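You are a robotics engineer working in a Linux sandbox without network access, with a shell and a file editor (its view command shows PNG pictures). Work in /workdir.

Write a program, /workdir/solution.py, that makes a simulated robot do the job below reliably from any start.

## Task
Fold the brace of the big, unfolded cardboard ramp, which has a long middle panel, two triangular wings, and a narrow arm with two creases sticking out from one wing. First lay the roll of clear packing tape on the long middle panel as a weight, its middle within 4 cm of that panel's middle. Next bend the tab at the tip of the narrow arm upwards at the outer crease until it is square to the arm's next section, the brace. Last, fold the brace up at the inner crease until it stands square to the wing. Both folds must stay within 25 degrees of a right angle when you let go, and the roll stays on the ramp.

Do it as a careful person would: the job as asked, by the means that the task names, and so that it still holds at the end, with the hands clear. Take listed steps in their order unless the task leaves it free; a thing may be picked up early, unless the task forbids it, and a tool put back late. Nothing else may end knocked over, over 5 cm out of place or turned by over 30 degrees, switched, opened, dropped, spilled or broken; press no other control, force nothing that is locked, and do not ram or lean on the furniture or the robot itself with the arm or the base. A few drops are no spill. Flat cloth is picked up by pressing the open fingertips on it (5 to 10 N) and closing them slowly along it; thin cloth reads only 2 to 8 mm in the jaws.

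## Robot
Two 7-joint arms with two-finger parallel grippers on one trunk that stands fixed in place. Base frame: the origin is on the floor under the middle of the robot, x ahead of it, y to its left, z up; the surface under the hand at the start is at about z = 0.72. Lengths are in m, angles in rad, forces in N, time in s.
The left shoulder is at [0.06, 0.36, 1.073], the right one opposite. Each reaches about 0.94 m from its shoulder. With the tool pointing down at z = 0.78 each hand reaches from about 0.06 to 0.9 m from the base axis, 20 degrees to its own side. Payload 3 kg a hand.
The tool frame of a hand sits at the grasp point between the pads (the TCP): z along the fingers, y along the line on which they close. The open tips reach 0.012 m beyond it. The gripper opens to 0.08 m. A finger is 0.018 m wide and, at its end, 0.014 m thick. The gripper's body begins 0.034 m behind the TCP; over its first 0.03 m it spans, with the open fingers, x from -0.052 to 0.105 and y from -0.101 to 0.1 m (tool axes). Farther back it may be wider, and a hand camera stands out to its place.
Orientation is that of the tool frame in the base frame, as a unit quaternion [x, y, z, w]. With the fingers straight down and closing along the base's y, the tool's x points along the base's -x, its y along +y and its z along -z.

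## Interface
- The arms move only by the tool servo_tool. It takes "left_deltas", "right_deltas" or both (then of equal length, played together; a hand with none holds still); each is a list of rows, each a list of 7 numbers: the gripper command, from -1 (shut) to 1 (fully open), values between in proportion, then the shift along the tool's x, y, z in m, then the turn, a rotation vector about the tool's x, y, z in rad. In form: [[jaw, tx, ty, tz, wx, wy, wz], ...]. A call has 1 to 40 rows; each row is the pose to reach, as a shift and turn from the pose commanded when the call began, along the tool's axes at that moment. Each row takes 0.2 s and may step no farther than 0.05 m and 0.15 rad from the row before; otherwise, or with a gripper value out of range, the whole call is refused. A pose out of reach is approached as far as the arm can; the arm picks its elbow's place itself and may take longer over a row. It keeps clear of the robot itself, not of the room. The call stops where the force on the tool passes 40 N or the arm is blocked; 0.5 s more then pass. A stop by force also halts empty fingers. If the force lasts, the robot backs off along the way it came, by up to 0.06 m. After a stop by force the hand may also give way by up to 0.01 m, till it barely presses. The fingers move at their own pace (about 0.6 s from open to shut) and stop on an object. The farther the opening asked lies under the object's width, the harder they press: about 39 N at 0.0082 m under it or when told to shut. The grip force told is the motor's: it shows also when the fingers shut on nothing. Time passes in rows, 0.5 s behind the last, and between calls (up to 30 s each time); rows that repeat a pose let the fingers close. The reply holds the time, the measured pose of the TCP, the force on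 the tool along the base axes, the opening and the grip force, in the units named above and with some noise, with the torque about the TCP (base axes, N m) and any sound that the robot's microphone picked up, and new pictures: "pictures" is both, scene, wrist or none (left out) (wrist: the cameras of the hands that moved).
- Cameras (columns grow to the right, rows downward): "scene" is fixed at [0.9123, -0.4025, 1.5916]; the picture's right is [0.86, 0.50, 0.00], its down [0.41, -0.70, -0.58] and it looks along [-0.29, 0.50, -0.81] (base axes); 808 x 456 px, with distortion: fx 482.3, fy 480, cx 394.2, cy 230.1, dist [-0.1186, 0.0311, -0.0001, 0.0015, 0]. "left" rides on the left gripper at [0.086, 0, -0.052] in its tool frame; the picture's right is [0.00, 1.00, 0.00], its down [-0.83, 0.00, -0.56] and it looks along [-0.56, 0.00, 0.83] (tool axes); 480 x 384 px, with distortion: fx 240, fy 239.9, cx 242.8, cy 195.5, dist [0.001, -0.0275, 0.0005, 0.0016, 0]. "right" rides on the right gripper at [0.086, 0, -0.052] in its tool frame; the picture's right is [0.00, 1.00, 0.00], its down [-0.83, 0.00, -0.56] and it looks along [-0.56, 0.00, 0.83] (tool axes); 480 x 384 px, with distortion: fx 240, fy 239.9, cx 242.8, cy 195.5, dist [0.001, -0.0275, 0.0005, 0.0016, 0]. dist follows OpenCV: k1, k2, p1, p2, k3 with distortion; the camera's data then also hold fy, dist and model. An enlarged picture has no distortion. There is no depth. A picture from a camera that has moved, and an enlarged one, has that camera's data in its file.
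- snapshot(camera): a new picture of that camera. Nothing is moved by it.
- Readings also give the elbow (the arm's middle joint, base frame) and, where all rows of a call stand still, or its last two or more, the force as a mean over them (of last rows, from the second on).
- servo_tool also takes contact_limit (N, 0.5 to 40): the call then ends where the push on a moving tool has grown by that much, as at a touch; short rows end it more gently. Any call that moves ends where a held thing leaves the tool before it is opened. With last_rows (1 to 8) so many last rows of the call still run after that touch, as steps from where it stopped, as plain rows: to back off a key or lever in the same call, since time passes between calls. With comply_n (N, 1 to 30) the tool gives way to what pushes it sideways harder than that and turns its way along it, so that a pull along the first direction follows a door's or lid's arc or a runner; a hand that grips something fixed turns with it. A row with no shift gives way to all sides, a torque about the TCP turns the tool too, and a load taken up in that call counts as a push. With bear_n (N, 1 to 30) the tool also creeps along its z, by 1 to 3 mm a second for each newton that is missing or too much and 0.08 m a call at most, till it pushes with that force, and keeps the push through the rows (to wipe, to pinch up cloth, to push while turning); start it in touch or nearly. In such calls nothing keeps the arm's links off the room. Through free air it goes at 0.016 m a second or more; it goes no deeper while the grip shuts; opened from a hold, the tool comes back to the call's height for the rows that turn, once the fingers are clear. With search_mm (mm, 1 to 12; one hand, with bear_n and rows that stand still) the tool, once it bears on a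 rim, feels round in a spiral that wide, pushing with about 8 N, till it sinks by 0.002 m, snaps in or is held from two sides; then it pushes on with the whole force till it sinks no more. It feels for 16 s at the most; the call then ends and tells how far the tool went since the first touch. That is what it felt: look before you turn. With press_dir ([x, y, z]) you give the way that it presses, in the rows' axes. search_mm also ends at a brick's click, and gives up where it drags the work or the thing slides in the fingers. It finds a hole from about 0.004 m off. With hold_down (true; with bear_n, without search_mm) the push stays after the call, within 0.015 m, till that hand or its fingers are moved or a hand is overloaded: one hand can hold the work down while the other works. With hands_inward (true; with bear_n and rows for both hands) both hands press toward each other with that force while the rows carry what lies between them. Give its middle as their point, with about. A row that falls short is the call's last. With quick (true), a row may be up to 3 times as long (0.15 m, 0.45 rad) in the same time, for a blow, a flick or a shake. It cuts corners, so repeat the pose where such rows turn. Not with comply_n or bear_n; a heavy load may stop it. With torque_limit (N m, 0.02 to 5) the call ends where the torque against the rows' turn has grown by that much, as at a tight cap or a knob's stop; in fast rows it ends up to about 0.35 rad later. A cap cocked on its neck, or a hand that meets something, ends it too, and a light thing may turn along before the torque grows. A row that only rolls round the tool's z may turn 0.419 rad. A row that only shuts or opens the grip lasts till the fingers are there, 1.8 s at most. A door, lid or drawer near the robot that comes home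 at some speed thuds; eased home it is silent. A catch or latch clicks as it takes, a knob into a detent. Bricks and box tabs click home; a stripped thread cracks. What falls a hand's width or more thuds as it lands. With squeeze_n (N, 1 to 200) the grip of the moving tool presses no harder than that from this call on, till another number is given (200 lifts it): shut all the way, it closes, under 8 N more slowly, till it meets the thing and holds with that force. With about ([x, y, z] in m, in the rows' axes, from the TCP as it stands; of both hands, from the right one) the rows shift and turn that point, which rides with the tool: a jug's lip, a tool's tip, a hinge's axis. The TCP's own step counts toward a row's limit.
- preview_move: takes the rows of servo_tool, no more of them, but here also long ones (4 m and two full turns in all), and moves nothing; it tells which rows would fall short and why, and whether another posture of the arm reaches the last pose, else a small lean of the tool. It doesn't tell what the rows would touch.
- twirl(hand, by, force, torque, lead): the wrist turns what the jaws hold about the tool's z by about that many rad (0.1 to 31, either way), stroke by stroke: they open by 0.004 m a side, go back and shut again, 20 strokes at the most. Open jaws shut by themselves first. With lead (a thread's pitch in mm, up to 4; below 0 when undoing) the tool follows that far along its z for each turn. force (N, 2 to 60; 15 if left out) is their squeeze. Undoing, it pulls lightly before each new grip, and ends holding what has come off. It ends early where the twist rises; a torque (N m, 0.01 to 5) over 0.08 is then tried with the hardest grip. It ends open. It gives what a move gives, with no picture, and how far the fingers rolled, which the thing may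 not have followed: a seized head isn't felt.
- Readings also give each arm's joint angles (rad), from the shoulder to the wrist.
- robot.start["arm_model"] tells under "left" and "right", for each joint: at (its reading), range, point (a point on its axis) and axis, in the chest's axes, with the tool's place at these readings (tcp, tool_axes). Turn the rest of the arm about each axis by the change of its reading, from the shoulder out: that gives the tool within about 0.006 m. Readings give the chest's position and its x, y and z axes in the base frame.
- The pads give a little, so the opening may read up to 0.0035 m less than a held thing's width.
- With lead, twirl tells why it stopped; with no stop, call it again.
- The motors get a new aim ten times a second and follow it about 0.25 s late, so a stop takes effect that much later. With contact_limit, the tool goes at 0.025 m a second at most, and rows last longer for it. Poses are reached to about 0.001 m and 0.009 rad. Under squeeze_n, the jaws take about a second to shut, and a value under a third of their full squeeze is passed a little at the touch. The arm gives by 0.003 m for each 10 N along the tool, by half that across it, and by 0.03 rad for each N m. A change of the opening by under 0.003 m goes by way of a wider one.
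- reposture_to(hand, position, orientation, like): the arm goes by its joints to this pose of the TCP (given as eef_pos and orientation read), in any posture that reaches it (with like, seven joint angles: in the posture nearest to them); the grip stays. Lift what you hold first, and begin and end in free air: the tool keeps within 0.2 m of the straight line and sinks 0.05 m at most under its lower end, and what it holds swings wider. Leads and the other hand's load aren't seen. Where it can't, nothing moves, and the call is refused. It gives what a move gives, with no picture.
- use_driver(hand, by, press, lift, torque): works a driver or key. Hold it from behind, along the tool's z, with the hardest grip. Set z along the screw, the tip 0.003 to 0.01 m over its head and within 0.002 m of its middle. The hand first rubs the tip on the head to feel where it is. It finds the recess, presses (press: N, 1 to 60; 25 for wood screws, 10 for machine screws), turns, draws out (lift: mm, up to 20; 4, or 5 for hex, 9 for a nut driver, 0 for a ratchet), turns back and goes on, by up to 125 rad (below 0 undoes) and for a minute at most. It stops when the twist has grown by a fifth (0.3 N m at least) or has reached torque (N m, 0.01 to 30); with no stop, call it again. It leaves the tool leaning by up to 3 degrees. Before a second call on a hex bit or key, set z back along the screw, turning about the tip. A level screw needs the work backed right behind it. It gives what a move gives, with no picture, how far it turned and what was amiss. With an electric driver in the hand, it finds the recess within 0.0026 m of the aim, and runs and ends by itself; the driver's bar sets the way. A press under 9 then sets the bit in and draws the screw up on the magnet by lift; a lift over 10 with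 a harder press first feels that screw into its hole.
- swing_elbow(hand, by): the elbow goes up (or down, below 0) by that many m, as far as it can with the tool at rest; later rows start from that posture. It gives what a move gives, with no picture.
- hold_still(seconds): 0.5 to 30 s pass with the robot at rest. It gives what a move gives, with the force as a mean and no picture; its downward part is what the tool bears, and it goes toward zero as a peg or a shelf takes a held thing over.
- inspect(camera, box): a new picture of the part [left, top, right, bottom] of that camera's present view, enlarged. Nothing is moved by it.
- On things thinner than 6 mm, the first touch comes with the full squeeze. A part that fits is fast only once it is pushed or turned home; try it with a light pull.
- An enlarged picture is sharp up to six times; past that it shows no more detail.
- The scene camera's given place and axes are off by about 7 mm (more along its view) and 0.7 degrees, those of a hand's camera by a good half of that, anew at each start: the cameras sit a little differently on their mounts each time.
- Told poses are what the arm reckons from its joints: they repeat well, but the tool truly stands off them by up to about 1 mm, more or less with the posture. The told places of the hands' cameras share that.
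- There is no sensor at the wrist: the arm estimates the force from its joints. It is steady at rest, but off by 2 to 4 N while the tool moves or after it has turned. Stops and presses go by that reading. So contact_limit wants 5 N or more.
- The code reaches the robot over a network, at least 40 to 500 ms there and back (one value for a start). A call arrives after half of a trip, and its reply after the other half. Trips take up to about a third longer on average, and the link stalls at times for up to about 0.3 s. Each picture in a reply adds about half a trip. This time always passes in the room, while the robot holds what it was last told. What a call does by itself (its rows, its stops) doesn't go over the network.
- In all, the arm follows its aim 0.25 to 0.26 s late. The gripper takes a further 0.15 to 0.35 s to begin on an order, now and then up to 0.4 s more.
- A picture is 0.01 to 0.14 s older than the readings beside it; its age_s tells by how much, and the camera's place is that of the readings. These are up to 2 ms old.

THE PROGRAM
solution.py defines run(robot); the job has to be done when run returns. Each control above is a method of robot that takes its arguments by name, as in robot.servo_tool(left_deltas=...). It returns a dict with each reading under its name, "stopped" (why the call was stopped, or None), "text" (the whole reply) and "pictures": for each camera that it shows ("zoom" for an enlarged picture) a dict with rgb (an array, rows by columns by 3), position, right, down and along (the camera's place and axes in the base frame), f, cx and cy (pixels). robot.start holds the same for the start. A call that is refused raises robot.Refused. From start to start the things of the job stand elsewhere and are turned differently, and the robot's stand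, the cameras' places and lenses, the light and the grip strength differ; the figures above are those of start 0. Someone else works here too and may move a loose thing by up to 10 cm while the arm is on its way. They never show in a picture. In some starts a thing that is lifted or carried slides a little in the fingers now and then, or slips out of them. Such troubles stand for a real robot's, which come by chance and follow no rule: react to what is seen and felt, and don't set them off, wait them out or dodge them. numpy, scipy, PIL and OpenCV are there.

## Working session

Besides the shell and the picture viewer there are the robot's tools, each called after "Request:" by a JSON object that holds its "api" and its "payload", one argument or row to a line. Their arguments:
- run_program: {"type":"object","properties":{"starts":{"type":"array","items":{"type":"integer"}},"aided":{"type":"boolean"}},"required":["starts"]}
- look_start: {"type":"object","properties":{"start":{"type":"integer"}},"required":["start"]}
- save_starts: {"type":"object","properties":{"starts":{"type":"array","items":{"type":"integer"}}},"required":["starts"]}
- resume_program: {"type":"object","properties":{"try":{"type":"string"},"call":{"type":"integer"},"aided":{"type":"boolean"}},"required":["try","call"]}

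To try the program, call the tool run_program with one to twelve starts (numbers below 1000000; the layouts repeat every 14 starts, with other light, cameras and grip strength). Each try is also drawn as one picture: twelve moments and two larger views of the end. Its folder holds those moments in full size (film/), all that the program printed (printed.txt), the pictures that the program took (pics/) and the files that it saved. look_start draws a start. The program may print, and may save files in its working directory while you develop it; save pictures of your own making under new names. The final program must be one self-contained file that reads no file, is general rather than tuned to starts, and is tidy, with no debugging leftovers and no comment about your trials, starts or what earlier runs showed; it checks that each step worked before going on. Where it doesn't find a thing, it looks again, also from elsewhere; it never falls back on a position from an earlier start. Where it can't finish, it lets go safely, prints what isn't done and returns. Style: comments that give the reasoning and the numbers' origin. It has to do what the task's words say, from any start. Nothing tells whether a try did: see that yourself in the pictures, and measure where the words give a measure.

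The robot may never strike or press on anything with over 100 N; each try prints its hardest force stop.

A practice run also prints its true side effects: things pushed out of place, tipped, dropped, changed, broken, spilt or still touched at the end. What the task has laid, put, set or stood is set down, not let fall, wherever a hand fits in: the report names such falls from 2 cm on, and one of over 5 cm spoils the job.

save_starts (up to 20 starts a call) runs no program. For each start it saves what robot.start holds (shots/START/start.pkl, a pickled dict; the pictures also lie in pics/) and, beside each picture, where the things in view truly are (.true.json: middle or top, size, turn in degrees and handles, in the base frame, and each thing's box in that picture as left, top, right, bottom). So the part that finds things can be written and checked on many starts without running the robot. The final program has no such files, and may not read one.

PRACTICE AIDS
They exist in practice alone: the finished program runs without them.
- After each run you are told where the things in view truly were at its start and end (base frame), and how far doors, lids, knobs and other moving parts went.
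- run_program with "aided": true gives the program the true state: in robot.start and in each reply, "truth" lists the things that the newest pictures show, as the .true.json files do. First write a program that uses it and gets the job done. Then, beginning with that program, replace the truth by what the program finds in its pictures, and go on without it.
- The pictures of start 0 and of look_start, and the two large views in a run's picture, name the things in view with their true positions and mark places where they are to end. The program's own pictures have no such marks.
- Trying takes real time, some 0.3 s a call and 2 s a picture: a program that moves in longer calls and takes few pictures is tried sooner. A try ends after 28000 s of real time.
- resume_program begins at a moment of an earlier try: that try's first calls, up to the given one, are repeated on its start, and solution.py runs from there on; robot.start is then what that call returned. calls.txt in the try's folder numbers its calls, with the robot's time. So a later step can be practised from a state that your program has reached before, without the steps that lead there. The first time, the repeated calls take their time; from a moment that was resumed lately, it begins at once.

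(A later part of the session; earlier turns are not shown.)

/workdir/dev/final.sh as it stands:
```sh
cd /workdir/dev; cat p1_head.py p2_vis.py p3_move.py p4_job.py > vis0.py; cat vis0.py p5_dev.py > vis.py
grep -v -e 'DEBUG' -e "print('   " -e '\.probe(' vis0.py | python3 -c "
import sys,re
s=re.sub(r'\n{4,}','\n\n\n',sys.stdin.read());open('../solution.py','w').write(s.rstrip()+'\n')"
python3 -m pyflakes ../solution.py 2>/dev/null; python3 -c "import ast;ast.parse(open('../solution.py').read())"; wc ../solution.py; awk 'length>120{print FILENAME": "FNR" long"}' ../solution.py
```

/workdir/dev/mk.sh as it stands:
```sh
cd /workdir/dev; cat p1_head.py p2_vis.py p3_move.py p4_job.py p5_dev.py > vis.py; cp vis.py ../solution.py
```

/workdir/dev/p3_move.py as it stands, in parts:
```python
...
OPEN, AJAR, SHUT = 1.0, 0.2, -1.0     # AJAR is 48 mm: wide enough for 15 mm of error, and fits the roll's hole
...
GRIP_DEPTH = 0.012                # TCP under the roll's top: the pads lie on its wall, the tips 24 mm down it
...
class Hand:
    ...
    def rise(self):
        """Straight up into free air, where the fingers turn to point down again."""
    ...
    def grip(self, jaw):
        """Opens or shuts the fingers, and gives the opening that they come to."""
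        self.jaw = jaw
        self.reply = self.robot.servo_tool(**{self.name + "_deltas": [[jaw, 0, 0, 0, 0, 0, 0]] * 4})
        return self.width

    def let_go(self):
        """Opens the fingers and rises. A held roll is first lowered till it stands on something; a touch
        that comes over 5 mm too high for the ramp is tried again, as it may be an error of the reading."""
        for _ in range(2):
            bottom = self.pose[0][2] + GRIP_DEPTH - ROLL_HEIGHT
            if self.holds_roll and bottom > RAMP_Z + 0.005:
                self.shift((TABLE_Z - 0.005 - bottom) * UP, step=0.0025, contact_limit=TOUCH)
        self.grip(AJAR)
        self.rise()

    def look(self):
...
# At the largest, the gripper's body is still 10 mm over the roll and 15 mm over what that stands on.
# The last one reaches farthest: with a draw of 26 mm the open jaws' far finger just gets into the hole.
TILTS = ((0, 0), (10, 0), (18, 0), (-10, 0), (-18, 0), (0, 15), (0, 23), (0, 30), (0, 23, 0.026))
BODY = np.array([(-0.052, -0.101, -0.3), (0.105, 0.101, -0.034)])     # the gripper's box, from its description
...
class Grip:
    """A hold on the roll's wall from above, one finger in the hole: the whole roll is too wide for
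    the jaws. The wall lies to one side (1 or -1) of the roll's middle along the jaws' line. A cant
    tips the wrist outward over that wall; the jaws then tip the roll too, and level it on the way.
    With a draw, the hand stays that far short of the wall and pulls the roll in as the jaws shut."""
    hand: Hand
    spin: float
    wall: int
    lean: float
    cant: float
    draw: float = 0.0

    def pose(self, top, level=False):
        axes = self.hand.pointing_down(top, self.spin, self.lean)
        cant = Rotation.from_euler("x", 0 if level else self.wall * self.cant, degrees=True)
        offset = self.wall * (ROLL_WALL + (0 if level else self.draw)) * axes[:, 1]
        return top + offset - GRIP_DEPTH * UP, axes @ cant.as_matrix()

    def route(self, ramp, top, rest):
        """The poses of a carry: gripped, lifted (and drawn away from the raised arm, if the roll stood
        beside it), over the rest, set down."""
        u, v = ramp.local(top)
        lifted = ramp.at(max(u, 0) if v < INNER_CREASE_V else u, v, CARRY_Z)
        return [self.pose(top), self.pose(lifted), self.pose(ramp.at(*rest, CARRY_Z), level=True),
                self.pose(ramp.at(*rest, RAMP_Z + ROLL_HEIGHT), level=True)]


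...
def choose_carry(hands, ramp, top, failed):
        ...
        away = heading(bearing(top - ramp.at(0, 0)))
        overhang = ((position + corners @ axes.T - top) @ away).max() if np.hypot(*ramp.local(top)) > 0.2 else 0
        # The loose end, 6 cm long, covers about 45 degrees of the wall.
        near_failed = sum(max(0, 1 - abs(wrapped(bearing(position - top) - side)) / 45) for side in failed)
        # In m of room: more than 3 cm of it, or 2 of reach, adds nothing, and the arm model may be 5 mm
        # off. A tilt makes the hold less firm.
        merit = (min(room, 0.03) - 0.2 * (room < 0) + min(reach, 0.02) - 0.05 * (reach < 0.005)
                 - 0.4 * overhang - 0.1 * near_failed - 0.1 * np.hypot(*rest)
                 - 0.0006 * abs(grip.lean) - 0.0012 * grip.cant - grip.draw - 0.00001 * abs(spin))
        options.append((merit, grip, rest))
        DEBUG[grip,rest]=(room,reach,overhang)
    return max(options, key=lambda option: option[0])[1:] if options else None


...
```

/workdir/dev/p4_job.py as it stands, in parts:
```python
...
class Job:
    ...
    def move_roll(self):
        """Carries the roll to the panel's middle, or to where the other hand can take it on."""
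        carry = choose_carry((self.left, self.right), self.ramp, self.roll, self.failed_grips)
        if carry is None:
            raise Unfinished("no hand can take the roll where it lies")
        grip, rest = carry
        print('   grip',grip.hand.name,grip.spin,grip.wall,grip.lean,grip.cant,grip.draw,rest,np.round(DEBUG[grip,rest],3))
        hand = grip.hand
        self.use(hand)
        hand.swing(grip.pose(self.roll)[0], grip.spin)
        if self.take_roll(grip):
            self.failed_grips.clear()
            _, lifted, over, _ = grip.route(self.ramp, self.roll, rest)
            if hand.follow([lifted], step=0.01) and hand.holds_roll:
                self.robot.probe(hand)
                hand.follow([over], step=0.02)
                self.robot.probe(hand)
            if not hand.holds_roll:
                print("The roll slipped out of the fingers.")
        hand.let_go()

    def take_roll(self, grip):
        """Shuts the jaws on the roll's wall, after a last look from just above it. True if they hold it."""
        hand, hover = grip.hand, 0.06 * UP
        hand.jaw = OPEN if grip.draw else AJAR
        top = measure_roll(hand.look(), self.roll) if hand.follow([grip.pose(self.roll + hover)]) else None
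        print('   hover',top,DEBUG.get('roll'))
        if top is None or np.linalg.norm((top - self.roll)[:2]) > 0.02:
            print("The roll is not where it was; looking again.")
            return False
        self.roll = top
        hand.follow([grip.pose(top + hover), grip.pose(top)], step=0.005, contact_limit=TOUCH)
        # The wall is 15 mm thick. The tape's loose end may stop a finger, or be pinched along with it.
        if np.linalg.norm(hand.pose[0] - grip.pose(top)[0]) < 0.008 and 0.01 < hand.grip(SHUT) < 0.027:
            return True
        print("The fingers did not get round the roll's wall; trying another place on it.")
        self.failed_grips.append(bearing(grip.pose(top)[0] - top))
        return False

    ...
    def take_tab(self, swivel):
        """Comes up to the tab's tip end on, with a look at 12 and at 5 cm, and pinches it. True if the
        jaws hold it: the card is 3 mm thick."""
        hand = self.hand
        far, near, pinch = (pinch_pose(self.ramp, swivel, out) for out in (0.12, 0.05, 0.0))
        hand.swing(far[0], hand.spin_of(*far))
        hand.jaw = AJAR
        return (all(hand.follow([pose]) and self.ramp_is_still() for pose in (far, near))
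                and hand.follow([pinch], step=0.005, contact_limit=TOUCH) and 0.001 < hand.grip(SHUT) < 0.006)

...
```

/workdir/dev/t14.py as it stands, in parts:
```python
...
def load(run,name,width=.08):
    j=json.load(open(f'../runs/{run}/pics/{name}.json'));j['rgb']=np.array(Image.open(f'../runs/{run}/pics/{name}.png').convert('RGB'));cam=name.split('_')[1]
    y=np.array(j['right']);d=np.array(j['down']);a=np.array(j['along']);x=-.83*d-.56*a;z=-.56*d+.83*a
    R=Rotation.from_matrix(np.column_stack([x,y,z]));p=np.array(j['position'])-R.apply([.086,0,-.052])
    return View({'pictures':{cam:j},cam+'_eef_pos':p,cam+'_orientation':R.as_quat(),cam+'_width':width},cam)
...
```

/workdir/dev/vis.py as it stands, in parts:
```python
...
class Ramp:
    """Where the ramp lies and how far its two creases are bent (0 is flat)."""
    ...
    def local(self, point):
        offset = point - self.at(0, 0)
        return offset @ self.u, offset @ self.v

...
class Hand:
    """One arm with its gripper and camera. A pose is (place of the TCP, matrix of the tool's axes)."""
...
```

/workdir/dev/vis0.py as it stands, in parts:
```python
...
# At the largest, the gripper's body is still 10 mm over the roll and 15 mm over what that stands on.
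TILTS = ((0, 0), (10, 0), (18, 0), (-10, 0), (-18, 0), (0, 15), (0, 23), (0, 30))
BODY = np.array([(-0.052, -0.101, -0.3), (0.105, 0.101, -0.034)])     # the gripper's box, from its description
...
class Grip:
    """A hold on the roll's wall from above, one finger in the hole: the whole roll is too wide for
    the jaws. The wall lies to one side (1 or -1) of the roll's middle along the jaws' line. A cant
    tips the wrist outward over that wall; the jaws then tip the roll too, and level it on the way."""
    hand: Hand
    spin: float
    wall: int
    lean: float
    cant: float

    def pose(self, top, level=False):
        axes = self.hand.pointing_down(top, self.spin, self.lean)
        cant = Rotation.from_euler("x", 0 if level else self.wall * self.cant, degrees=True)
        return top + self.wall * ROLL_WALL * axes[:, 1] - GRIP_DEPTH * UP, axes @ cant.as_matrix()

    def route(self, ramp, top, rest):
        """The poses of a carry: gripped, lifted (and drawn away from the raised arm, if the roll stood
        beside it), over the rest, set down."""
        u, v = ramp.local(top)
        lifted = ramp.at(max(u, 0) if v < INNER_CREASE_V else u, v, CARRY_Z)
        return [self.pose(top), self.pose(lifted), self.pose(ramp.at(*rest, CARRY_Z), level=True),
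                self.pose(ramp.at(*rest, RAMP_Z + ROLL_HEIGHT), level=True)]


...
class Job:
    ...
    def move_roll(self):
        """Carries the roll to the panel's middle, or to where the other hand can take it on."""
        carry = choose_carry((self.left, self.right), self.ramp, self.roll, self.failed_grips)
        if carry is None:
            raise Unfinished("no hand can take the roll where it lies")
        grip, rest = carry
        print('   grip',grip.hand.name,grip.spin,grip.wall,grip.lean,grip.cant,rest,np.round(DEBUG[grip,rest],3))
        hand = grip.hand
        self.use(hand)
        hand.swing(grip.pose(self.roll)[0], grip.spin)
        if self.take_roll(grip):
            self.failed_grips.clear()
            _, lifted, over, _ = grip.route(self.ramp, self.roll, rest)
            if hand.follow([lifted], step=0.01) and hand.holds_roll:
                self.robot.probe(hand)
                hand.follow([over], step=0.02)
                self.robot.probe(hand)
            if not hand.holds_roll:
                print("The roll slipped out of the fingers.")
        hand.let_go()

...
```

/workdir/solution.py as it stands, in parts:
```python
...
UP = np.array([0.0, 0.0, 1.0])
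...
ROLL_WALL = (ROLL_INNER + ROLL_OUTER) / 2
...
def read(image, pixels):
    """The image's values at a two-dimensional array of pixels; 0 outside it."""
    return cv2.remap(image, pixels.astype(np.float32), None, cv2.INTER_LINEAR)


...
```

```bash
cd /workdir; cat dev/t24.py; ls shots | head -50; ls runs; sed -n 1,40p runs/015_start218/calls.txt | cut -c1-150; cat runs/015_start218/printed.txt
```

```text
from vis import *
import pickle,types
st=pickle.load(open('../shots/8/start.pkl','rb'));rb=types.SimpleNamespace(start=st);H=[Hand(rb,'left'),Hand(rb,'right')]
r=Ramp(.755,.162,7,17,24);print(H[1].shoulder)
for b in(12.3,5,17):
  for d in(.85,.87,.88,.89,.90,.91,.917,.925,.93,.935,.94):
    top=np.append((H[1].shoulder+d*heading(b))[:2],.768);c=choose_carry(H,r,top,[])
    print(b,d,top.round(3),c and (c[0].hand.name,c[0].spin,c[0].wall,c[0].lean,c[0].cant,c[0].draw,c[1],np.round(DEBUG[c],3)))
0
1
10
100
101
102
103
104
105
106
107
108
109
11
110
111
112
113
12
13
2
3
4
5
6
7
8
9
900014
900015
900016
900017
900018
900019
002_start7
003_start7
005_start4
005_start5
006_start8
007_start8
008_start0
008_start1
008_start10
008_start12
008_start7
008_start9
009_start0
009_start1
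009_start12
009_start4
009_start7
010_start12
010_start2
010_start3
010_start5
010_start6
010_start7
011_start11
011_start4
011_start8
012_start10
012_start13
012_start9
013_start0
013_start1
013_start12
013_start8
014_start200
014_start201
014_start202
014_start203
014_start204
014_start205
014_start206
014_start207
014_start208
014_start209
014_start210
014_start211
015_start212
015_start213
015_start214
015_start215
015_start216
015_start217
015_start218
015_start219
015_start220
015_start221
015_start222
015_start223
016_start218
016_start4
016_start8
1 1.6 s reposture_to
2 3.2 s reposture_to
3 3.3 s snapshot
4 8.3 s reposture_to
5 8.4 s snapshot
6 13.7 s reposture_to
7 15.9 s reposture_to
8 16.0 s snapshot
9 21.1 s reposture_to
10 21.1 s snapshot
11 21.6 s snapshot
12 27.1 s reposture_to
13 27.2 s snapshot
14 29.3 s reposture_to
15 31.6 s servo_tool
16 31.7 s snapshot
17 33.2 s servo_tool
18 35.6 s servo_tool
19 38.1 s reposture_to
20 39.9 s servo_tool
21 40.0 s snapshot
22 45.0 s reposture_to
23 45.1 s snapshot
24 45.5 s snapshot
25 51.0 s reposture_to
26 51.1 s snapshot
27 53.7 s servo_tool
Roll 39.1 cm from the panel's middle, tab at 25, brace at 17 degrees.
The roll is not where it was; looking again.
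Roll 38.4 cm from the panel's middle, tab at 25, brace at 17 degrees.
Not done: the roll on the middle panel, the tab's fold, the brace's fold; no hand can take the roll where it lies.
```

```bash
cd /workdir; cat dev/p2_vis.py
```

```text
# ---------------------------------------------------------------------------------------- seeing

class View:
    """One picture, freed of lens distortion, and the maps that the finders read from it."""

    def __init__(self, reply, camera, mount=np.zeros(6)):
        picture = reply["pictures"][camera]
        self.told_position = np.array(picture["position"])
        self.told_axes = np.array([picture["right"], picture["down"], picture["along"]])
        self.remount(mount)
        self.focal = np.array([picture["f"], picture.get("fy", picture["f"])])
        self.centre = np.array([picture["cx"], picture["cy"]])
        lens = np.array([[self.focal[0], 0, self.centre[0]], [0, self.focal[1], self.centre[1]], [0, 0, 1]])
        distortion = np.array(picture.get("dist", np.zeros(5)), float)
        rgb = cv2.undistort(picture["rgb"].astype(np.float32), lens, distortion)
        self.shape = rgb.shape[:2]
        self.usable = (cv2.undistort(np.ones(self.shape, np.float32), lens, distortion) > 0.99).astype(np.float32)
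        if camera != "scene":
            self.hide(finger_hulls(reply, camera))
        # Brightness as a logarithm, so that an edge is as strong in shade as in sun.
        self.light = cv2.GaussianBlur(np.log(rgb.mean(axis=2) + 10), (0, 0), 0.7)
        # Red over blue tells card from the grey table and the white board in any light: card lies
        # 0.14 or more above them. They also give the camera's colour cast, as the picture's low end.
        red, green, blue = cv2.split(cv2.GaussianBlur(rgb, (0, 0), 0.8))
        # Too bright a picture clips the red first. On card, red is to green about as green is to
        # blue, which restores it; and what is clipped to white has no cast left.
        red = np.where(red > 245, np.maximum(red, green ** 2 / (blue + 1)), red)
        warmth = (red - blue) / (red + blue + 10)
        neutral = np.percentile(warmth[self.usable > 0], 20) * np.clip((255 - blue) / 20, 0, 1)
        self.card = np.clip((warmth - neutral - 0.04) / 0.14, 0, 1).astype(np.float32)

    def remount(self, mount):
        """Corrects the camera's told place by a shift and a rotation vector in its own axes."""
        self.mount = mount
        self.position = self.told_position + mount[:3] @ self.told_axes
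        self.axes = Rotation.from_rotvec(mount[3:]).as_matrix() @ self.told_axes

    def project(self, points):
        ray = (np.asarray(points) - self.position) @ self.axes.T
        return self.centre + self.focal * ray[..., :2] / np.maximum(ray[..., 2:], 0.005)

    def silhouette(self, convex_shapes):
        mask = np.zeros(self.shape, np.uint8)
        for shape in convex_shapes:
            corners = np.round(np.clip(self.project(shape), -4000, 4000) * 8).astype(np.int32)
            cv2.fillConvexPoly(mask, cv2.convexHull(corners), 1, shift=3)
        return mask.astype(np.float32)

    def hide(self, convex_shapes):
        """Leaves out the part of the picture that these shapes cover."""
        self.usable *= 1 - self.silhouette(convex_shapes)
        return self


def read(image, pixels):
    """The image's values at a two-dimensional array of pixels; 0 outside it."""
    return cv2.remap(image, pixels.astype(np.float32), None, cv2.INTER_LINEAR)


def tool_pose(reply, hand):
    return np.array(reply[hand + "_eef_pos"]), Rotation.from_quat(reply[hand + "_orientation"]).as_matrix()


def finger_hulls(reply, hand):
    """The hand's own fingers, which hide part of its picture: 18 x 14 mm at the tip and flaring out
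    towards the gripper's body, with 5 mm all round for the error of the camera's mount."""
    position, axes = tool_pose(reply, hand)
    gap = reply[hand + "_width"] / 2
    sections = ((0.017, 0.019), (-0.015, 0.030), (-0.040, 0.040))      # (z, outer face from the pad)
    return [position + np.array([(x, side * (gap + y), z) for z, outer in sections
                                 for x in (-0.014, 0.014) for y in (-0.005, outer)]) @ axes.T
            for side in (-1, 1)]


def level_grid(low, high, cell, z):
    """Points of a level map, rows along x and columns along y."""
    x, y = np.meshgrid(np.arange(low[0], high[0], cell), np.arange(low[1], high[1], cell), indexing="ij")
    return np.dstack([x, y, np.full_like(x, z)])


WORKSPACE = (0.25, -0.75), (1.25, 0.75)        # all of the table that the arms can reach, and some more


def edge_search(view, image, pixels, normals, span):
    """Looks up to span px along each normal for the steepest fall of the image. Gives how far off
    it lies, the fall over 3 px there, and whether the place is in view at all."""
    steps = np.arange(-span - 1.5, span + 1.75, 0.5)
    lines = pixels[:, None] + normals[:, None] * steps[:, None]
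    values, usable = read(image, lines), read(view.usable, lines) > 0.99
    fall = (values[:, :-6] - values[:, 6:]) * (usable[:, :-6] & usable[:, 6:])
    steps = steps[3:-3]
    best = np.argmax(fall * (1 - 0.3 * np.abs(steps) / span), axis=1)      # of equals, the nearer one
    near = np.maximum(fall, 0) ** 2 * (np.abs(steps - steps[best, None]) <= 1.5)
    offset = (near * steps).sum(axis=1) / (near.sum(axis=1) + 1e-9)
    middle = len(steps) // 2 + 3
    return offset, fall[np.arange(len(best)), best], usable[:, middle - 3] & usable[:, middle + 3]


def find_ramp(views):
    """Slides the ramp's flat outline over a map of card colour, at every turn. Good to a centimetre
    or two. The narrow arm is left out, since its bend is not known yet."""
    cell, half = 0.008, 38
    grid = level_grid(*WORKSPACE, cell, RAMP_Z)
    pixels = [view.project(grid) for view in views]
    seen = sum(read(view.usable, at) for view, at in zip(views, pixels))
    card = sum(read((2 * view.card - 1) * view.usable, at) for view, at in zip(views, pixels))
    card = np.pad(card / np.maximum(seen, 1), half)
    best_score, best = 0.0, None
    for yaw in range(-180, 180, 3):
        inside = np.zeros((2 * half + 1, 2 * half + 1), np.uint8)
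        for plate in Ramp(0, 0, yaw).flat_plates():
            cv2.fillConvexPoly(inside, np.round((plate[:, 1::-1] / cell + half) * 8).astype(np.int32), 1, shift=3)
        around = cv2.dilate(inside, np.ones((9, 9), np.uint8)) - inside
        template = (inside / inside.sum() - around / around.sum()).astype(np.float32) / 2
        _, score, _, (column, row) = cv2.minMaxLoc(cv2.matchTemplate(card, template, cv2.TM_CCORR))
        if score > best_score:
            best_score, best = score, Ramp(*grid[row, column, :2], yaw)
    DEBUG['ramp']=best_score
    return best if best_score > 0.55 else None        # 1 is a perfect match


def guess_folds(views, ramp):
    """Tries all pairs of fold angles for the one whose raised plates best cover the card that is
    seen beyond the flat part's outline."""
    evidence = [(2 * view.card - 1) * view.usable * (1 - view.silhouette(ramp.flat_plates())) for view in views]

    def covered(trial):
        plates = trial.arm_plates()
        return sum(np.vdot(view.silhouette(plates), card) for view, card in zip(views, evidence))

    return max((replace(ramp, brace=brace, tab=tab) for brace in range(0, 126, 5) for tab in range(0, 136, 5)),
               key=covered)


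def rim_points(plates, per_edge=16):
    """Points spread along all the plates' edges, plate by plate."""
    share = (np.arange(per_edge)[:, None] + 0.5) / per_edge
    return np.concatenate([a + share * (b - a) for plate in plates for a, b in zip(plate, np.roll(plate, -1, 0))])


def match_outline(view, ramp, span, per_edge=16):
    """Pairs the points of the model's outline with card edges in the picture."""
    plates = ramp.plates()
    pixels = view.project(rim_points(plates, per_edge))
    normals = []
    for plate in plates:
        corners = view.project(plate)
        for a, b in zip(corners, np.roll(corners, -1, 0)):
            normal = np.array([b[1] - a[1], a[0] - b[0]]) / (np.linalg.norm(b - a) + 1e-9)
            normals += [normal if normal @ (a - corners.mean(axis=0)) > 0 else -normal] * per_edge
    normals = np.array(normals)
    offset, fall, in_view = edge_search(view, view.card, pixels, normals, span)
    # An edge that has more of the ramp behind it shows no change of colour.
    behind = read(view.silhouette(plates), pixels[:, None] + normals[:, None] * np.array([[2.5], [5.0]]))
    on_outline = in_view & (behind.max(axis=1) < 0.5)
    return pixels + offset[:, None] * normals, normals, on_outline, on_outline & (fall > 0.25), offset


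def outline_agreement(view, ramp, within=3.0):
    """Shares of the flat part's outline and of the arm's outline that the picture confirms."""
    _, _, on_outline, found, offset = match_outline(view, ramp, within + 2)
    confirmed = found & (np.abs(offset) < within)
    arm = np.arange(len(found)) >= len(rim_points(ramp.flat_plates()))
    return [confirmed[part].sum() / max(on_outline[part].sum(), 16) for part in (~arm, arm)]


def fit_ramp(views, ramp, spans, whole):
    """Draws the model's outline onto the card's edges, searching less widely each round. The fit is
    of the flat part alone, or of the whole: both folds too, and the mount of the one camera that
    took the pictures, whose error shows as a disagreement between pictures from opposite sides."""
    # A step this long costs as much as a 1 px misfit; the mount's are about its stated errors.
    scale = np.array([0.01, 0.01, 3, 5, 5] + [0.003] * 3 + [0.005] * 3) * (np.arange(11) < (11 if whole else 3))
    used = len(rim_points(ramp.plates() if whole else ramp.flat_plates()))
    state = np.append(astuple(ramp), views[0].mount)

    def adopt(state):
        for view in views:
            view.remount(state[5:])
        return Ramp(*state[:5])

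    def misfit(step):
        points = rim_points(adopt(state + step * scale).plates())
        return np.concatenate([((view.project(points) - targets) * normals).sum(axis=1)[:used][found[:used]]
                               for view, (targets, normals, _, found, _) in zip(views, matches)] + [step])

    for span in spans:
        matches = [match_outline(view, ramp, span) for view in views]
        state = state + scale * least_squares(misfit, np.zeros(11), loss="cauchy", f_scale=span / 4, max_nfev=12).x
        ramp = adopt(state)
    return ramp


def measure_ramp(views, guess):
    """The ramp's place and both folds, or None if they do not fit the pictures. The roll or the glare
    of a tape strip can hide much of the flat part's edge in one picture, so that is judged over all."""
    flat = fit_ramp(views, guess, spans=(24, 14, 8), whole=False)
    ramp = fit_ramp(views, guess_folds(views, flat), spans=(10, 8, 6, 4, 3), whole=True)
    DEBUG['agree']=[outline_agreement(view, ramp) for view in views]
    flat_shares, arm_shares = zip(*(outline_agreement(view, ramp) for view in views))
    return ramp if np.mean(flat_shares) > 0.65 and min(arm_shares) > 0.65 else None


CIRCLE = np.array([heading(angle) for angle in range(0, 360, 5)])


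def rim_votes(view, grid, cell):
    """For each point of a level map, how well the picture shows the roll's top centred there:
    brightness that rises outward all round the hole (1 at best), plus a little for its outer edge."""
    pixels = view.project(grid)
    usable = cv2.erode((read(view.usable, pixels) > 0.99).astype(np.float32), np.ones((5, 5), np.uint8))
    light = cv2.GaussianBlur(read(view.light, pixels), (0, 0), 0.8)
    dx, dy = (gradient * usable for gradient in np.gradient(light))
    length = np.hypot(dx, dy) + 0.01                  # keeps the grain of a plain surface from counting
    dx, dy = dx / length, dy / length
    reach = int(ROLL_OUTER / cell) + 3
    x, y = np.mgrid[-reach:reach + 1, -reach:reach + 1] * cell
    radius = np.hypot(x, y) + 1e-9
    x, y = x / radius, y / radius

    def around(ring_radius, terms):
        ring = np.exp(-0.5 * ((radius - ring_radius) / cell) ** 2)
        return sum(cv2.filter2D(image, -1, (weight * ring / ring.sum()).astype(np.float32)) for image, weight in terms)

    hole = around(ROLL_RIM, [(dx, x), (dy, y)])
    outer = around(ROLL_OUTER, [(dx * dx - dy * dy, x * x - y * y), (2 * dx * dy, 2 * x * y)])
    return hole + 0.5 * outer


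def likely_tops(views, low, high):
    """Places for the middle of the roll's top, the likeliest first: up to three for a roll on the
    table and three for one on the ramp."""
    cell, places = 0.002, []
    for floor in (TABLE_Z, RAMP_Z):
        grid = level_grid(low, high, cell, floor + ROLL_HEIGHT)
        each = [np.maximum(rim_votes(view, grid, cell), 0) ** 2 for view in views]
        # The cameras' mounts are each off by a few mm, so a vote also counts 12 mm around.
        votes = sum(cv2.dilate(one, np.ones((13, 13), np.uint8)) + 0.2 * one for one in each)
        for _ in range(3):
            _, score, _, (column, row) = cv2.minMaxLoc(votes)
            places.append((score, grid[row, column]))
            cv2.circle(votes, (column, row), int(ROLL_OUTER / cell), 0, -1)
    DEBUG['places']=sorted(places, key=lambda place: -place[0])
    return [place for score, place in sorted(places, key=lambda place: -place[0]) if score > 0.1]


def find_roll(views):
    """Up to three separate places on the table that are worth a close look for the roll."""
    chosen = []
    for place in likely_tops(views, *WORKSPACE):
        if all(np.linalg.norm(place - other) > ROLL_OUTER for other in chosen):
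            chosen.append(place)
    return chosen[:3]


def fit_roll(view, top):
    """Refines the middle of the roll's top from the rim of its hole, whose size gives the distance.
    The rim may be tilted. None if the picture does not show such a rim there."""
    scale = np.array([0.005, 0.005, 0.005, 0.05, 0.05])       # a step this long costs as much as a 1 px misfit
    state = np.append(top, [0, 0])
    per_metre = view.focal[0] / np.linalg.norm(top - view.position)
    # The wound tape is as bright as most of the picture or brighter. A dark dish also has a round
    # edge with light outside it, but it casts a shade there.
    dimmest = np.median(view.light[view.usable > 0]) - 0.25

    def ring(state, radius=ROLL_RIM):
        return view.project(state[:3] + Rotation.from_rotvec([*state[3:], 0]).apply(radius * CIRCLE))

    def misfit(step):
        return np.append(((ring(state + step * scale) - targets) * inward).sum(axis=1)[found], step)

    for reach in (0.006, 0.005, 0.004, 0.003, 0.002):
        pixels = ring(state)
        inward = (np.roll(pixels, -1, 0) - np.roll(pixels, 1, 0))[:, ::-1] * (1, -1)
        inward /= np.linalg.norm(inward, axis=1, keepdims=True) + 1e-9
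        inward *= np.sign(((view.project(state[:3]) - pixels) * inward).sum(axis=1, keepdims=True))
        offset, fall, in_view = edge_search(view, view.light, pixels, inward, max(2, round(reach * per_metre)))
        targets, found = pixels + offset[:, None] * inward, in_view & (fall > 0.05)
        result = least_squares(misfit, np.zeros(5), loss="cauchy", max_nfev=15)
        state = state + result.x * scale
    band = ring(state, ROLL_WALL)[None]
    taped = (read(view.light, band)[0] > dimmest) & (read(view.card, band)[0] < 0.5)
    confirmed = (taped[found] & (np.abs(result.fun[:-5]) < max(1.0, 0.001 * per_metre))).sum()
    DEBUG['roll']=(confirmed,in_view.sum(),state[3:])
    DEBUG['state']=state
    # With one side on the ramp and one on the table the roll leans by 10 degrees; the fit may add as much.
    stands = TABLE_Z - 0.02 < state[2] - ROLL_HEIGHT < RAMP_Z + 0.03 and np.hypot(*state[3:]) < np.radians(20)
    return state[:3] if stands and confirmed > 0.65 * max(in_view.sum(), len(CIRCLE) / 2) else None


def measure_roll(view, guess):
    """The middle of the roll's top from a close picture, sought within 12 cm of the guess, since
    someone may have moved it by 10. None if it is not there."""
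    for place in likely_tops([view], guess[:2] - 0.12 - ROLL_OUTER, guess[:2] + 0.12 + ROLL_OUTER):
        top = fit_roll(view, place)
        if top is not None:
            return top
    return None
```

```bash
cd /workdir/dev; python3 - <<'E'
import json,glob
f=sorted(glob.glob('../shots/0/pics/*scene*.true.json'))[0]
print(json.dumps(json.load(open(f)))[:1500])
E
sed -n 1,30p t14.py
```

```text
{"time_s": 0.0, "things": [{"name": "packing tape roll", "centre": [0.817, -0.09, 0.744], "size": [0.105, 0.105, 0.048], "yaw": -96.0, "tilt": 0, "foot_top_z": [0.72, 0.768], "box": [405, 325, 463, 387]}, {"name": "cardboard ramp", "centre": [0.755, 0.212, 0.736], "size": [0.102, 0.422, 0.003], "yaw": -83.0, "tilt": 0, "foot_top_z": [0.735, 0.738], "box": [376, 187, 571, 284]}, {"name": "brace tab", "centre": [0.633, -0.108, 0.8], "handles": [[0.636, -0.141, 0.828]], "moves": "turns", "axis": [-0.99, -0.12, 0.0], "pivot": [0.627, -0.067, 0.766], "now": 24.0, "shut_open": [0.0, 90.0], "box": [307, 286, 376, 326]}, {"name": "ramp brace", "centre": [0.622, -0.022, 0.75], "handles": [[0.585, -0.045, 0.756]], "moves": "turns", "axis": [-0.99, -0.12, 0.0], "pivot": [0.616, 0.024, 0.738], "now": 16.8, "shut_open": [0.0, 90.0], "box": [332, 257, 395, 304]}, {"name": "tape machine cover", "centre": [0.513, -0.405, 0.799], "handles": [[0.563, -0.405, 0.81]], "moves": "turns", "axis": [0.0, -1.0, 0.0], "pivot": [0.44, -0.405, 0.8], "now": -0.0, "shut_open": [0.0, 105.0], "box": [122, 349, 242, 469]}, {"name": "pencil", "centre": [0.58, -0.265, 0.724], "size": [0.172, 0.008, 0.008], "yaw": 7.0, "tilt": 0, "foot_top_z": [0.72, 0.728], "box": [240, 356, 318, 394]}, {"name": "golf ball", "centre": [0.749, -0.342, 0.745], "size": [0.043, 0.043, 0.043], "yaw": -90.0, "tilt": 0, "foot_top_z":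 [0.724, 0.767], "box": [312, 445, 339, 472]}, {"name": "tape machine lever", "centre": [0.568, -0.495,
# real overexposed pictures of an unaided run
from vis import *
import json,sys
from PIL import Image
def load(run,name,width=.08):
    j=json.load(open(f'../runs/{run}/pics/{name}.json'));j['rgb']=np.array(Image.open(f'../runs/{run}/pics/{name}.png').convert('RGB'));cam=name.split('_')[1]
    y=np.array(j['right']);d=np.array(j['down']);a=np.array(j['along']);x=-.83*d-.56*a;z=-.56*d+.83*a
    R=Rotation.from_matrix(np.column_stack([x,y,z]));p=np.array(j['position'])-R.apply([.086,0,-.052])
    return View({'pictures':{cam:j},cam+'_eef_pos':p,cam+'_orientation':R.as_quat(),cam+'_width':width},cam)
if __name__=='__main__':
    t=Ramp(.655,.262,7,16.8,24);run='014_start211';ims=[]
    for a,b in(('010','013'),('028','031'),('073','076'),('096','099')):
        V=[load(run,k+'_right') for k in(a,b)];print(a,measure_ramp(V,t),np.round(DEBUG['agree'],2).tolist());ims.append(V[0].card)
    for k in('066','083','085'):
        V=load(run,k+'_right',.048);print(k,outline_agreement(V,t,12));ims.append(V.card)
    cv2.imwrite('o.png',255*np.vstack([np.hstack(ims[:3]),np.hstack(ims[3:6])]))
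```

```bash
cd /workdir/dev; cat p1_head.py p2_vis.py p3_move.py p4_job.py p5_dev.py > vis.py; python3 - <<'E'
import json,glob,pickle,types
from vis import *
for s in range(14):
    T={}
    for f in sorted(glob.glob(f'../shots/{s}/pics/*.true.json')):
        for t in json.load(open(f))['things']: T[t['name']]=t
    r=T['cardboard ramp'];ro=T['packing tape roll']
    R=Ramp(r['centre'][0],r['centre'][1],r['yaw']+90)
    st=pickle.load(open(f'../shots/{s}/start.pkl','rb'));rb=types.SimpleNamespace(start=st);H=[Hand(rb,'left'),Hand(rb,'right')]
    print(s,r['centre'],r['yaw'],ro['centre'],np.round(R.local(np.array(ro['centre'])),3),round(np.linalg.norm((ro['centre']-H[1].shoulder)[:2]),3))
E
```

```text
0 [0.755, 0.212, 0.736] -83.0 [0.817, -0.09, 0.744] [ 0.025 -0.307] 0.804
1 [0.655, 0.262, 0.736] -83.0 [0.68, -0.05, 0.744] [-0.013 -0.313] 0.693
2 [0.705, 0.212, 0.736] -83.0 [0.785, -0.129, 0.744] [ 0.038 -0.348] 0.761
3 [0.705, 0.212, 0.736] -83.0 [0.81, -0.119, 0.744] [ 0.064 -0.341] 0.788
4 [0.755, 0.162, 0.736] -83.0 [0.862, -0.153, 0.744] [ 0.068 -0.326] 0.828
5 [0.655, 0.162, 0.736] -83.0 [0.709, -0.148, 0.744] [ 0.016 -0.314] 0.683
6 [0.705, 0.212, 0.736] -83.0 [0.846, -0.117, 0.744] [ 0.1   -0.344] 0.823
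7 [0.705, 0.162, 0.736] -83.0 [0.766, -0.173, 0.744] [ 0.02 -0.34] 0.731
8 [0.755, 0.162, 0.736] -83.0 [0.896, -0.202, 0.744] [ 0.096 -0.378] 0.851
9 [0.655, 0.212, 0.736] -83.0 [0.719, -0.185, 0.744] [ 0.015 -0.402] 0.682
10 [0.655, 0.162, 0.736] -83.0 [0.75, -0.154, 0.744] [ 0.056 -0.325] 0.72
11 [0.705, 0.212, 0.736] -83.0 [0.823, -0.133, 0.744] [ 0.075 -0.357] 0.796
12 [0.755, 0.212, 0.736] -83.0 [0.845, -0.174, 0.744] [ 0.042 -0.394] 0.807
13 [0.655, 0.162, 0.736] -83.0 [0.726, -0.234, 0.744] [ 0.022 -0.402] 0.678
```

```bash
cd /workdir/dev; python3 - <<'E'
def sub(f,a,b):
    s=open(f).read(); assert s.count(a)==1,(f,a,s.count(a)); open(f,'w').write(s.replace(a,b))
f='p3_move.py'
sub(f,"# The last one reaches farthest: with a draw of 26 mm the open jaws' far finger just gets into the hole.\n","")
sub(f,", (0, 30), (0, 23, 0.026))",", (0, 30))")
sub(f,'''and level it on the way.
    With a draw, the hand stays that far short of the wall and pulls the roll in as the jaws shut."""''','''and level it on the way."""''')
sub(f,"    draw: float = 0.0\n","")
sub(f,'''        offset = self.wall * (ROLL_WALL + (0 if level else self.draw)) * axes[:, 1]
        return top + offset - GRIP_DEPTH * UP,''','''        return top + self.wall * ROLL_WALL * axes[:, 1] - GRIP_DEPTH * UP,''')
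sub(f," - grip.draw - "," - ")
sub(f,'''        self.grip(AJAR)
        self.rise()
''','''        # Jaws that have shut on something nearly as wide as AJAR would not let go of it.
        self.grip(OPEN if self.jaw == SHUT and self.width > 0.03 else AJAR)
        self.rise()
''')
f='p4_job.py'
sub(f,"grip.cant,grip.draw,rest","grip.cant,rest")
sub(f,"hand.jaw = OPEN if grip.draw else AJAR","hand.jaw = AJAR")
E
grep -n draw p*.py; sh final.sh; diff ../runs/015_start223/solution.py ../solution.py
```

```text
p3_move.py:174:        """The poses of a carry: gripped, lifted (and drawn away from the raised arm, if the roll stood
  790  5252 39834 ../solution.py
359,360c359
<     The rim may be tilted. Gives the number of the rim's points that the picture confirms, or 0 if
<     it does not show such a rim there, and that middle."""
---
>     The rim may be tilted. None if the picture does not show such a rim there."""
383,386c382,387
<     bright = read(view.light, ring(state, ROLL_WALL)[None])[0] > dimmest
<     confirmed = (bright[found] & (np.abs(result.fun[:-5]) < max(1.0, 0.001 * per_metre))).sum()
<     stands = TABLE_Z - 0.02 < state[2] - ROLL_HEIGHT < RAMP_Z + 0.03
<     return (confirmed if stands and confirmed > 0.7 * max(in_view.sum(), len(CIRCLE) / 2) else 0), state[:3]
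---
>     band = ring(state, ROLL_WALL)[None]
>     taped = (read(view.light, band)[0] > dimmest) & (read(view.card, band)[0] < 0.5)
>     confirmed = (taped[found] & (np.abs(result.fun[:-5]) < max(1.0, 0.001 * per_metre))).sum()
>     # With one side on the ramp and one on the table the roll leans by 10 degrees; the fit may add as much.
>     stands = TABLE_Z - 0.02 < state[2] - ROLL_HEIGHT < RAMP_Z + 0.03 and np.hypot(*state[3:]) < np.radians(20)
>     return state[:3] if stands and confirmed > 0.65 * max(in_view.sum(), len(CIRCLE) / 2) else None
392,394c393,397
<     places = likely_tops([view], guess[:2] - 0.12 - ROLL_OUTER, guess[:2] + 0.12 + ROLL_OUTER)
<     confirmed, top = max((fit_roll(view, place) for place in places), key=lambda fit: fit[0], default=(0, None))
<     return top if confirmed else None
---
>     for place in likely_tops([view], guess[:2] - 0.12 - ROLL_OUTER, guess[:2] + 0.12 + ROLL_OUTER):
>         top = fit_roll(view, place)
>         if top is not None:
>             return top
>     return None
522c525,526
<         self.grip(AJAR)
---
>         # Jaws that have shut on something nearly as wide as AJAR would not let go of it.
>         self.grip(OPEN if self.jaw == SHUT and self.width > 0.03 else AJAR)
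592c596
<         if reach < 0.005:
---
>         if reach < 0:
604,606c608,612
<         # In m of room: more than 3 cm of it, or 2 of reach, adds nothing; a tilt makes the hold less firm.
<         merit = (min(room, 0.03) + min(reach, 0.02) - 0.2 * (room < 0) - 0.4 * overhang - 0.1 * near_failed
<                  - 0.1 * np.hypot(*rest) - 0.0006 * abs(grip.lean) - 0.0012 * grip.cant - 0.00001 * abs(spin))
---
>         # In m of room: more than 3 cm of it, or 2 of reach, adds nothing, and the arm model may be 5 mm
>         # off. A tilt makes the hold less firm.
>         merit = (min(room, 0.03) - 0.2 * (room < 0) + min(reach, 0.02) - 0.05 * (reach < 0.005)
>                  - 0.4 * overhang - 0.1 * near_failed - 0.1 * np.hypot(*rest)
>                  - 0.0006 * abs(grip.lean) - 0.0012 * grip.cant - 0.00001 * abs(spin))
702c708
<         if top is None or np.linalg.norm((top - self.roll)[:2]) > 0.015:
---
>         if top is None or np.linalg.norm((top - self.roll)[:2]) > 0.02:
```

Request:
{"api": "resume_program", "payload": {
  "try": "015_start218",
  "call": 18
}}

```text
start 218: the program crashed; ended at 36 s after 0 calls; force stops 0; side effects: none; picture: runs/017_start218/film.png
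truly, at the start (base frame, m): packing tape roll middle [0.896, -0.202, 0.744], turned 6.0 degrees; cardboard ramp middle [0.755, 0.162, 0.736], turned -83.0 degrees; brace tab middle [0.633, -0.158, 0.8], turned to 24.0 degrees (shut 0.0, open 90.0); ramp brace middle [0.622, -0.072, 0.75], turned to 16.8 degrees (shut 0.0, open 90.0); plain ramp side middle [0.704, 0.239, 0.733], turned to -0.0 degrees (shut 0.0, open 90.0); tape machine cover middle [0.513, -0.455, 0.799], turned to -0.0 degrees (shut 0.0, open 105.0); steel ruler middle [0.606, 0.308, 0.721], turned -180.0 degrees; cutting board middle [0.63, 0.101, 0.726], turned -88.0 degrees; tape machine lever middle [0.568, -0.545, 0.833], turned to -0.0 degrees (shut 0.0, open 65.0); braced ramp side middle [0.686, 0.061, 0.734], turned to 0.0 degrees (shut 0.0, open 90.0); part-used tape roll middle [0.511, -0.455, 0.764], turned -60.0 degrees; tape machine middle [0.558, -0.455, 0.76], turned -90.0 degrees; pencil middle [0.58, -0.315, 0.724], turned 7.0 degrees; golf ball middle [0.749, -0.392, 0.745], turned -90.0 degrees; cardboard strip middle [0.725, -0.335, 0.722], turned 3.0 degrees; golf ball middle [0.762, -0.438, 0.745], turned -90.0 degrees
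truly, at the end (base frame, m): packing tape roll middle [0.956, -0.165, 0.744], turned 7.0 degrees; cardboard ramp middle [0.755, 0.162, 0.736], turned -83.0 degrees; brace tab middle [0.633, -0.158, 0.8], turned to 24.0 degrees (shut 0.0, open 90.0); ramp brace middle [0.622, -0.072, 0.75], turned to 16.8 degrees (shut 0.0, open 90.0); loose tape end middle [0.893, -0.131, 0.744], turned to -0.4 degrees (shut -12.0, open 100.0); cardboard strip middle [0.725, -0.335, 0.722], turned 3.0 degrees; golf ball middle [0.749, -0.392, 0.745], turned -90.0 degrees; tapered cardboard offcut middle [0.959, -0.286, 0.722], turned -10.0 degrees; steel ruler middle [0.606, 0.308, 0.721], turned -180.0 degrees; small trial ramp middle [0.946, -0.437, 0.774], turned -90.0 degrees; golf ball middle [0.762, -0.438, 0.745], turned -90.0 degrees; tub lid middle [0.755, -0.415, 0.729], turned -90.0 degrees; braced ramp side middle [0.686, 0.061, 0.734], turned to 0.0 degrees (shut 0.0, open 90.0); pencil middle [0.58, -0.315, 0.724], turned 7.0 degrees; plain ramp side middle [0.704, 0.239, 0.733], turned to -0.0 degrees (shut 0.0, open 90.0); cutting board middle [0.63, 0.101, 0.726], turned -88.0 degrees
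truly, parts that move: brace tab turns from 0 (shut) to 90 (open) degrees: 24 at the start, 24 to 24 on the way, 24 at the end; ramp brace turns from 0 (shut) to 90 (open) degrees: 16.8 at the start, 16.8 to 16.8 on the way, 16.8 at the end; plain ramp side turns from 0 (shut) to 90 (open) degrees: -0 at the start, -0 to -0 on the way, -0 at the end; tape machine cover turns from 0 (shut) to 105 (open) degrees: -0 at the start, -0 to -0 on the way, -0 at the end; tape machine lever turns from 0 (shut) to 65 (open) degrees: -0 at the start, -0 to -0 on the way, -0 at the end; braced ramp side turns from 0 (shut) to 90 (open) degrees: 0 at the start, 0 to 0 on the way, 0 at the end; glue gun switch slides from 0 (shut) to 7 (open) mm: 0 at the start, 0 to 0 on the way, 0 at the end; glue stick in the gun slides from 0 (shut) to 55 (open) mm: 0 at the start, 0 to 0 on the way, 0 at the end
Traceback (most recent call last):
  File "solution.py", line 785, in run
    job.work()
    ~~~~~~~~^^
  File "solution.py", line 771, in work
    self.ramp = find_ramp([View(self.robot.start, camera) for camera in ("scene", "left", "right")])
                           ~~~~^^^^^^^^^^^^^^^^^^^^^^^^^^
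  File "solution.py", line 112, in __init__
    picture = reply["pictures"][camera]
              ~~~~~~~~~~~~~~~~~^^^^^^^^
KeyError: 'scene'
```

```bash
cd /workdir/dev; cat p5_dev.py; cat tr.sh
```

```text
DEBUG={}
import pickle
np.set_printoptions(precision=4,suppress=True,linewidth=200,legacy='1.25')
class Spy:
    def __init__(s,robot):
        s.robot=robot;s.start=robot.start;s.Refused=robot.Refused;s.T={};s.now={};s.log=[];s.n=0;s.note('start',{},robot.start)
    def note(s,name,kw,r):
        tr=r.get('truth')
        if tr:
            if isinstance(tr,dict): tr=tr.get('things',tr)
            for t in tr: s.T[t['name']]=t
        s.now={**getattr(s,'now',{}),**{k:v for k,v in r.items() if k not in('pictures','truth')}}
        if r.get('pictures'): s.log.append((r['pictures'],dict(s.T),s.now))
        h=kw.get('hand') or ('left' if 'left_deltas' in kw else 'right' if 'right_deltas' in kw else None)
        if h: print(f"      #{s.n} {name[:5]} {h} t{r['clock']:.0f}",r[h+'_eef_pos'],np.round(r[h+'_joint angles'],1),'w',r[h+'_width'],'F',r[h+'_ft_force'],r['stopped'] or '')
        elif tr and 'cardboard ramp' in s.T:
            T=s.T;print(f"      #{s.n} pic{len(s.log)-1} TRUTH",T['cardboard ramp']['centre'],T['cardboard ramp']['yaw']+90,'br',T['ramp brace']['now'],'tab',T['brace tab']['now'],'wing',T.get('braced ramp side',{}).get('now'),'roll',T['packing tape roll']['centre'],T['packing tape roll']['tilt'],'tail',T.get('loose tape end',{}).get('now'))
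        s.n+=1
        return r
    def probe(s,hand):
        if not s.T: return
        s.snapshot(camera=hand.name);t=s.T['packing tape roll'];p,R=hand.pose
        print('   PROBE',(np.array(t['centre'])-p)@R*1e3,'tilt',t['tilt'],'bottom',t['foot_top_z'][0],'w',hand.width)
    def __getattr__(s,name):
        f=getattr(s.robot,name)
        return lambda **kw:s.note(name,kw,f(**kw))
real_run=run
def run(robot):
    import sys,builtins
    f=open('trace.txt','w');bp=builtins.print
    def pr(*a):
        bp(*a,file=f,flush=True)
        if not str(a[0]).startswith('   '): bp(*a)
    globals()['print']=pr
    spy=Spy(robot)
    try: real_run(spy)
    finally: pickle.dump(spy.log,open('log.pkl','wb'))
# tr.sh run [from] [to]: the trace without the survey chatter
grep -v -e 'repos' -e 'survey' runs/$1/trace.txt | awk '/TRUTH/{k=$0; sub(/^ *#[0-9]+ pic[0-9]+/,"",k); if(k==last && !/keep/){next}; last=k} {print}' | sed 's/^ *//' | cut -c1-${W:-175} | sed -n "${2:-1},${3:-999}p"
```

```bash
cd /workdir/dev; sh mk.sh; cat >> ../solution.py <<'E'
_run2=run
def run(robot):
    pics={}
    for c in('scene','left','right'):
        r=robot.snapshot(camera=c);pics.update(r['pictures'])
    print([k for k in robot.start])
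    st={**robot.start,**r,'pictures':pics}
    class W:
        start=st;Refused=robot.Refused
        def __getattr__(s,n): return getattr(robot,n)
    _run2(W())
E
```

```text
(no output)
```

Request:
{"api": "resume_program", "payload": {
  "try": "015_start218",
  "call": 18,
  "aided": true
}}

```text
start 218: the program ran to its end; ended at 228 s after 99 calls; force stops 0; side effects: none; picture: runs/018_start218/film.png
truly, at the start (base frame, m): packing tape roll middle [0.896, -0.202, 0.744], turned 6.0 degrees; cardboard ramp middle [0.755, 0.162, 0.736], turned -83.0 degrees; brace tab middle [0.633, -0.158, 0.8], turned to 24.0 degrees (shut 0.0, open 90.0); ramp brace middle [0.622, -0.072, 0.75], turned to 16.8 degrees (shut 0.0, open 90.0); plain ramp side middle [0.704, 0.239, 0.733], turned to -0.0 degrees (shut 0.0, open 90.0); tape machine cover middle [0.513, -0.455, 0.799], turned to -0.0 degrees (shut 0.0, open 105.0); steel ruler middle [0.606, 0.308, 0.721], turned -180.0 degrees; cutting board middle [0.63, 0.101, 0.726], turned -88.0 degrees; tape machine lever middle [0.568, -0.545, 0.833], turned to -0.0 degrees (shut 0.0, open 65.0); braced ramp side middle [0.686, 0.061, 0.734], turned to 0.0 degrees (shut 0.0, open 90.0); part-used tape roll middle [0.511, -0.455, 0.764], turned -60.0 degrees; tape machine middle [0.558, -0.455, 0.76], turned -90.0 degrees; pencil middle [0.58, -0.315, 0.724], turned 7.0 degrees; golf ball middle [0.749, -0.392, 0.745], turned -90.0 degrees; cardboard strip middle [0.725, -0.335, 0.722], turned 3.0 degrees; golf ball middle [0.762, -0.438, 0.745], turned -90.0 degrees
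truly, at the end (base frame, m): packing tape roll middle [0.754, 0.16, 0.762], turned 39.0 degrees; cardboard ramp middle [0.756, 0.163, 0.736], turned -83.0 degrees; brace tab middle [0.613, 0.018, 0.841], turned to 89.6 degrees (shut 0.0, open 90.0); ramp brace middle [0.619, -0.032, 0.786], turned to 84.0 degrees (shut 0.0, open 90.0); tape machine cover middle [0.513, -0.455, 0.799], turned to -0.0 degrees (shut 0.0, open 105.0); tape machine lever middle [0.568, -0.545, 0.833], turned to -0.0 degrees (shut 0.0, open 65.0); loose tape end middle [0.683, 0.154, 0.762], turned to 0.5 degrees (shut -12.0, open 100.0); part-used tape roll middle [0.511, -0.455, 0.764], turned -60.0 degrees; tape machine middle [0.558, -0.455, 0.76], turned -90.0 degrees; plain ramp side middle [0.705, 0.24, 0.733], turned to 0.0 degrees (shut 0.0, open 90.0); cutting board middle [0.63, 0.101, 0.726], turned -88.0 degrees; braced ramp side middle [0.687, 0.063, 0.734], turned to 0.0 degrees (shut 0.0, open 90.0); glue gun switch middle [0.561, -0.678, 0.83], slid to 0.0 (shut 0.0, open 0.007); steel ruler middle [0.606, 0.308, 0.721], turned -180.0 degrees; pencil middle [0.58, -0.315, 0.724], turned 7.0 degrees; hot glue gun middle [0.578, -0.65, 0.774], turned 60.0 degrees
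truly, parts that move: brace tab turns from 0 (shut) to 90 (open) degrees: 24 at the start, 23.4 to 91.1 on the way, 89.6 at the end; ramp brace turns from 0 (shut) to 90 (open) degrees: 16.8 at the start, 15.2 to 84 on the way, 84 at the end; plain ramp side turns from 0 (shut) to 90 (open) degrees: -0 at the start, -0 to -0 on the way, 0 at the end; tape machine cover turns from 0 (shut) to 105 (open) degrees: -0 at the start, -0 to -0 on the way, -0 at the end; tape machine lever turns from 0 (shut) to 65 (open) degrees: -0 at the start, -0 to -0 on the way, -0 at the end; braced ramp side turns from 0 (shut) to 90 (open) degrees: 0 at the start, 0 to 0.2 on the way, 0 at the end; loose tape end turns from -12 (shut) to 100 (open) degrees: -0.4 at the start, -0.4 to 3.3 on the way, 0.5 at the end; glue gun switch slides from 0 (shut) to 7 (open) mm: 0 at the start, 0 to 0 on the way, 0 at the end
['stopped', 'text', 'clock', 'left_eef_pos', 'left_orientation', 'left_ft_force', 'left_moment', 'left_width', 'left_gripper_force', 'left_joint angles', 'left_elbow', 'right_eef_pos', 'right_orientation', 'right_ft_force', 'right_moment', 'right_width', 'right_gripper_force', 'right_joint angles', 'right_elbow', "right joints allow a turn about the tool's z of", 'chest position', 'chest axes', 'truth', 'pictures', 'arm_model']
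Roll 38.4 cm from the panel's middle, tab at 25, brace at 17 degrees.
Roll 9.9 cm from the panel's middle, tab at 25, brace at 17 degrees.
Roll 0.5 cm from the panel's middle, tab at 24, brace at 16 degrees.
Roll 0.3 cm from the panel's middle, tab at 89, brace at 18 degrees.
Roll 0.4 cm from the panel's middle, tab at 87, brace at 84 degrees.
Done.
```

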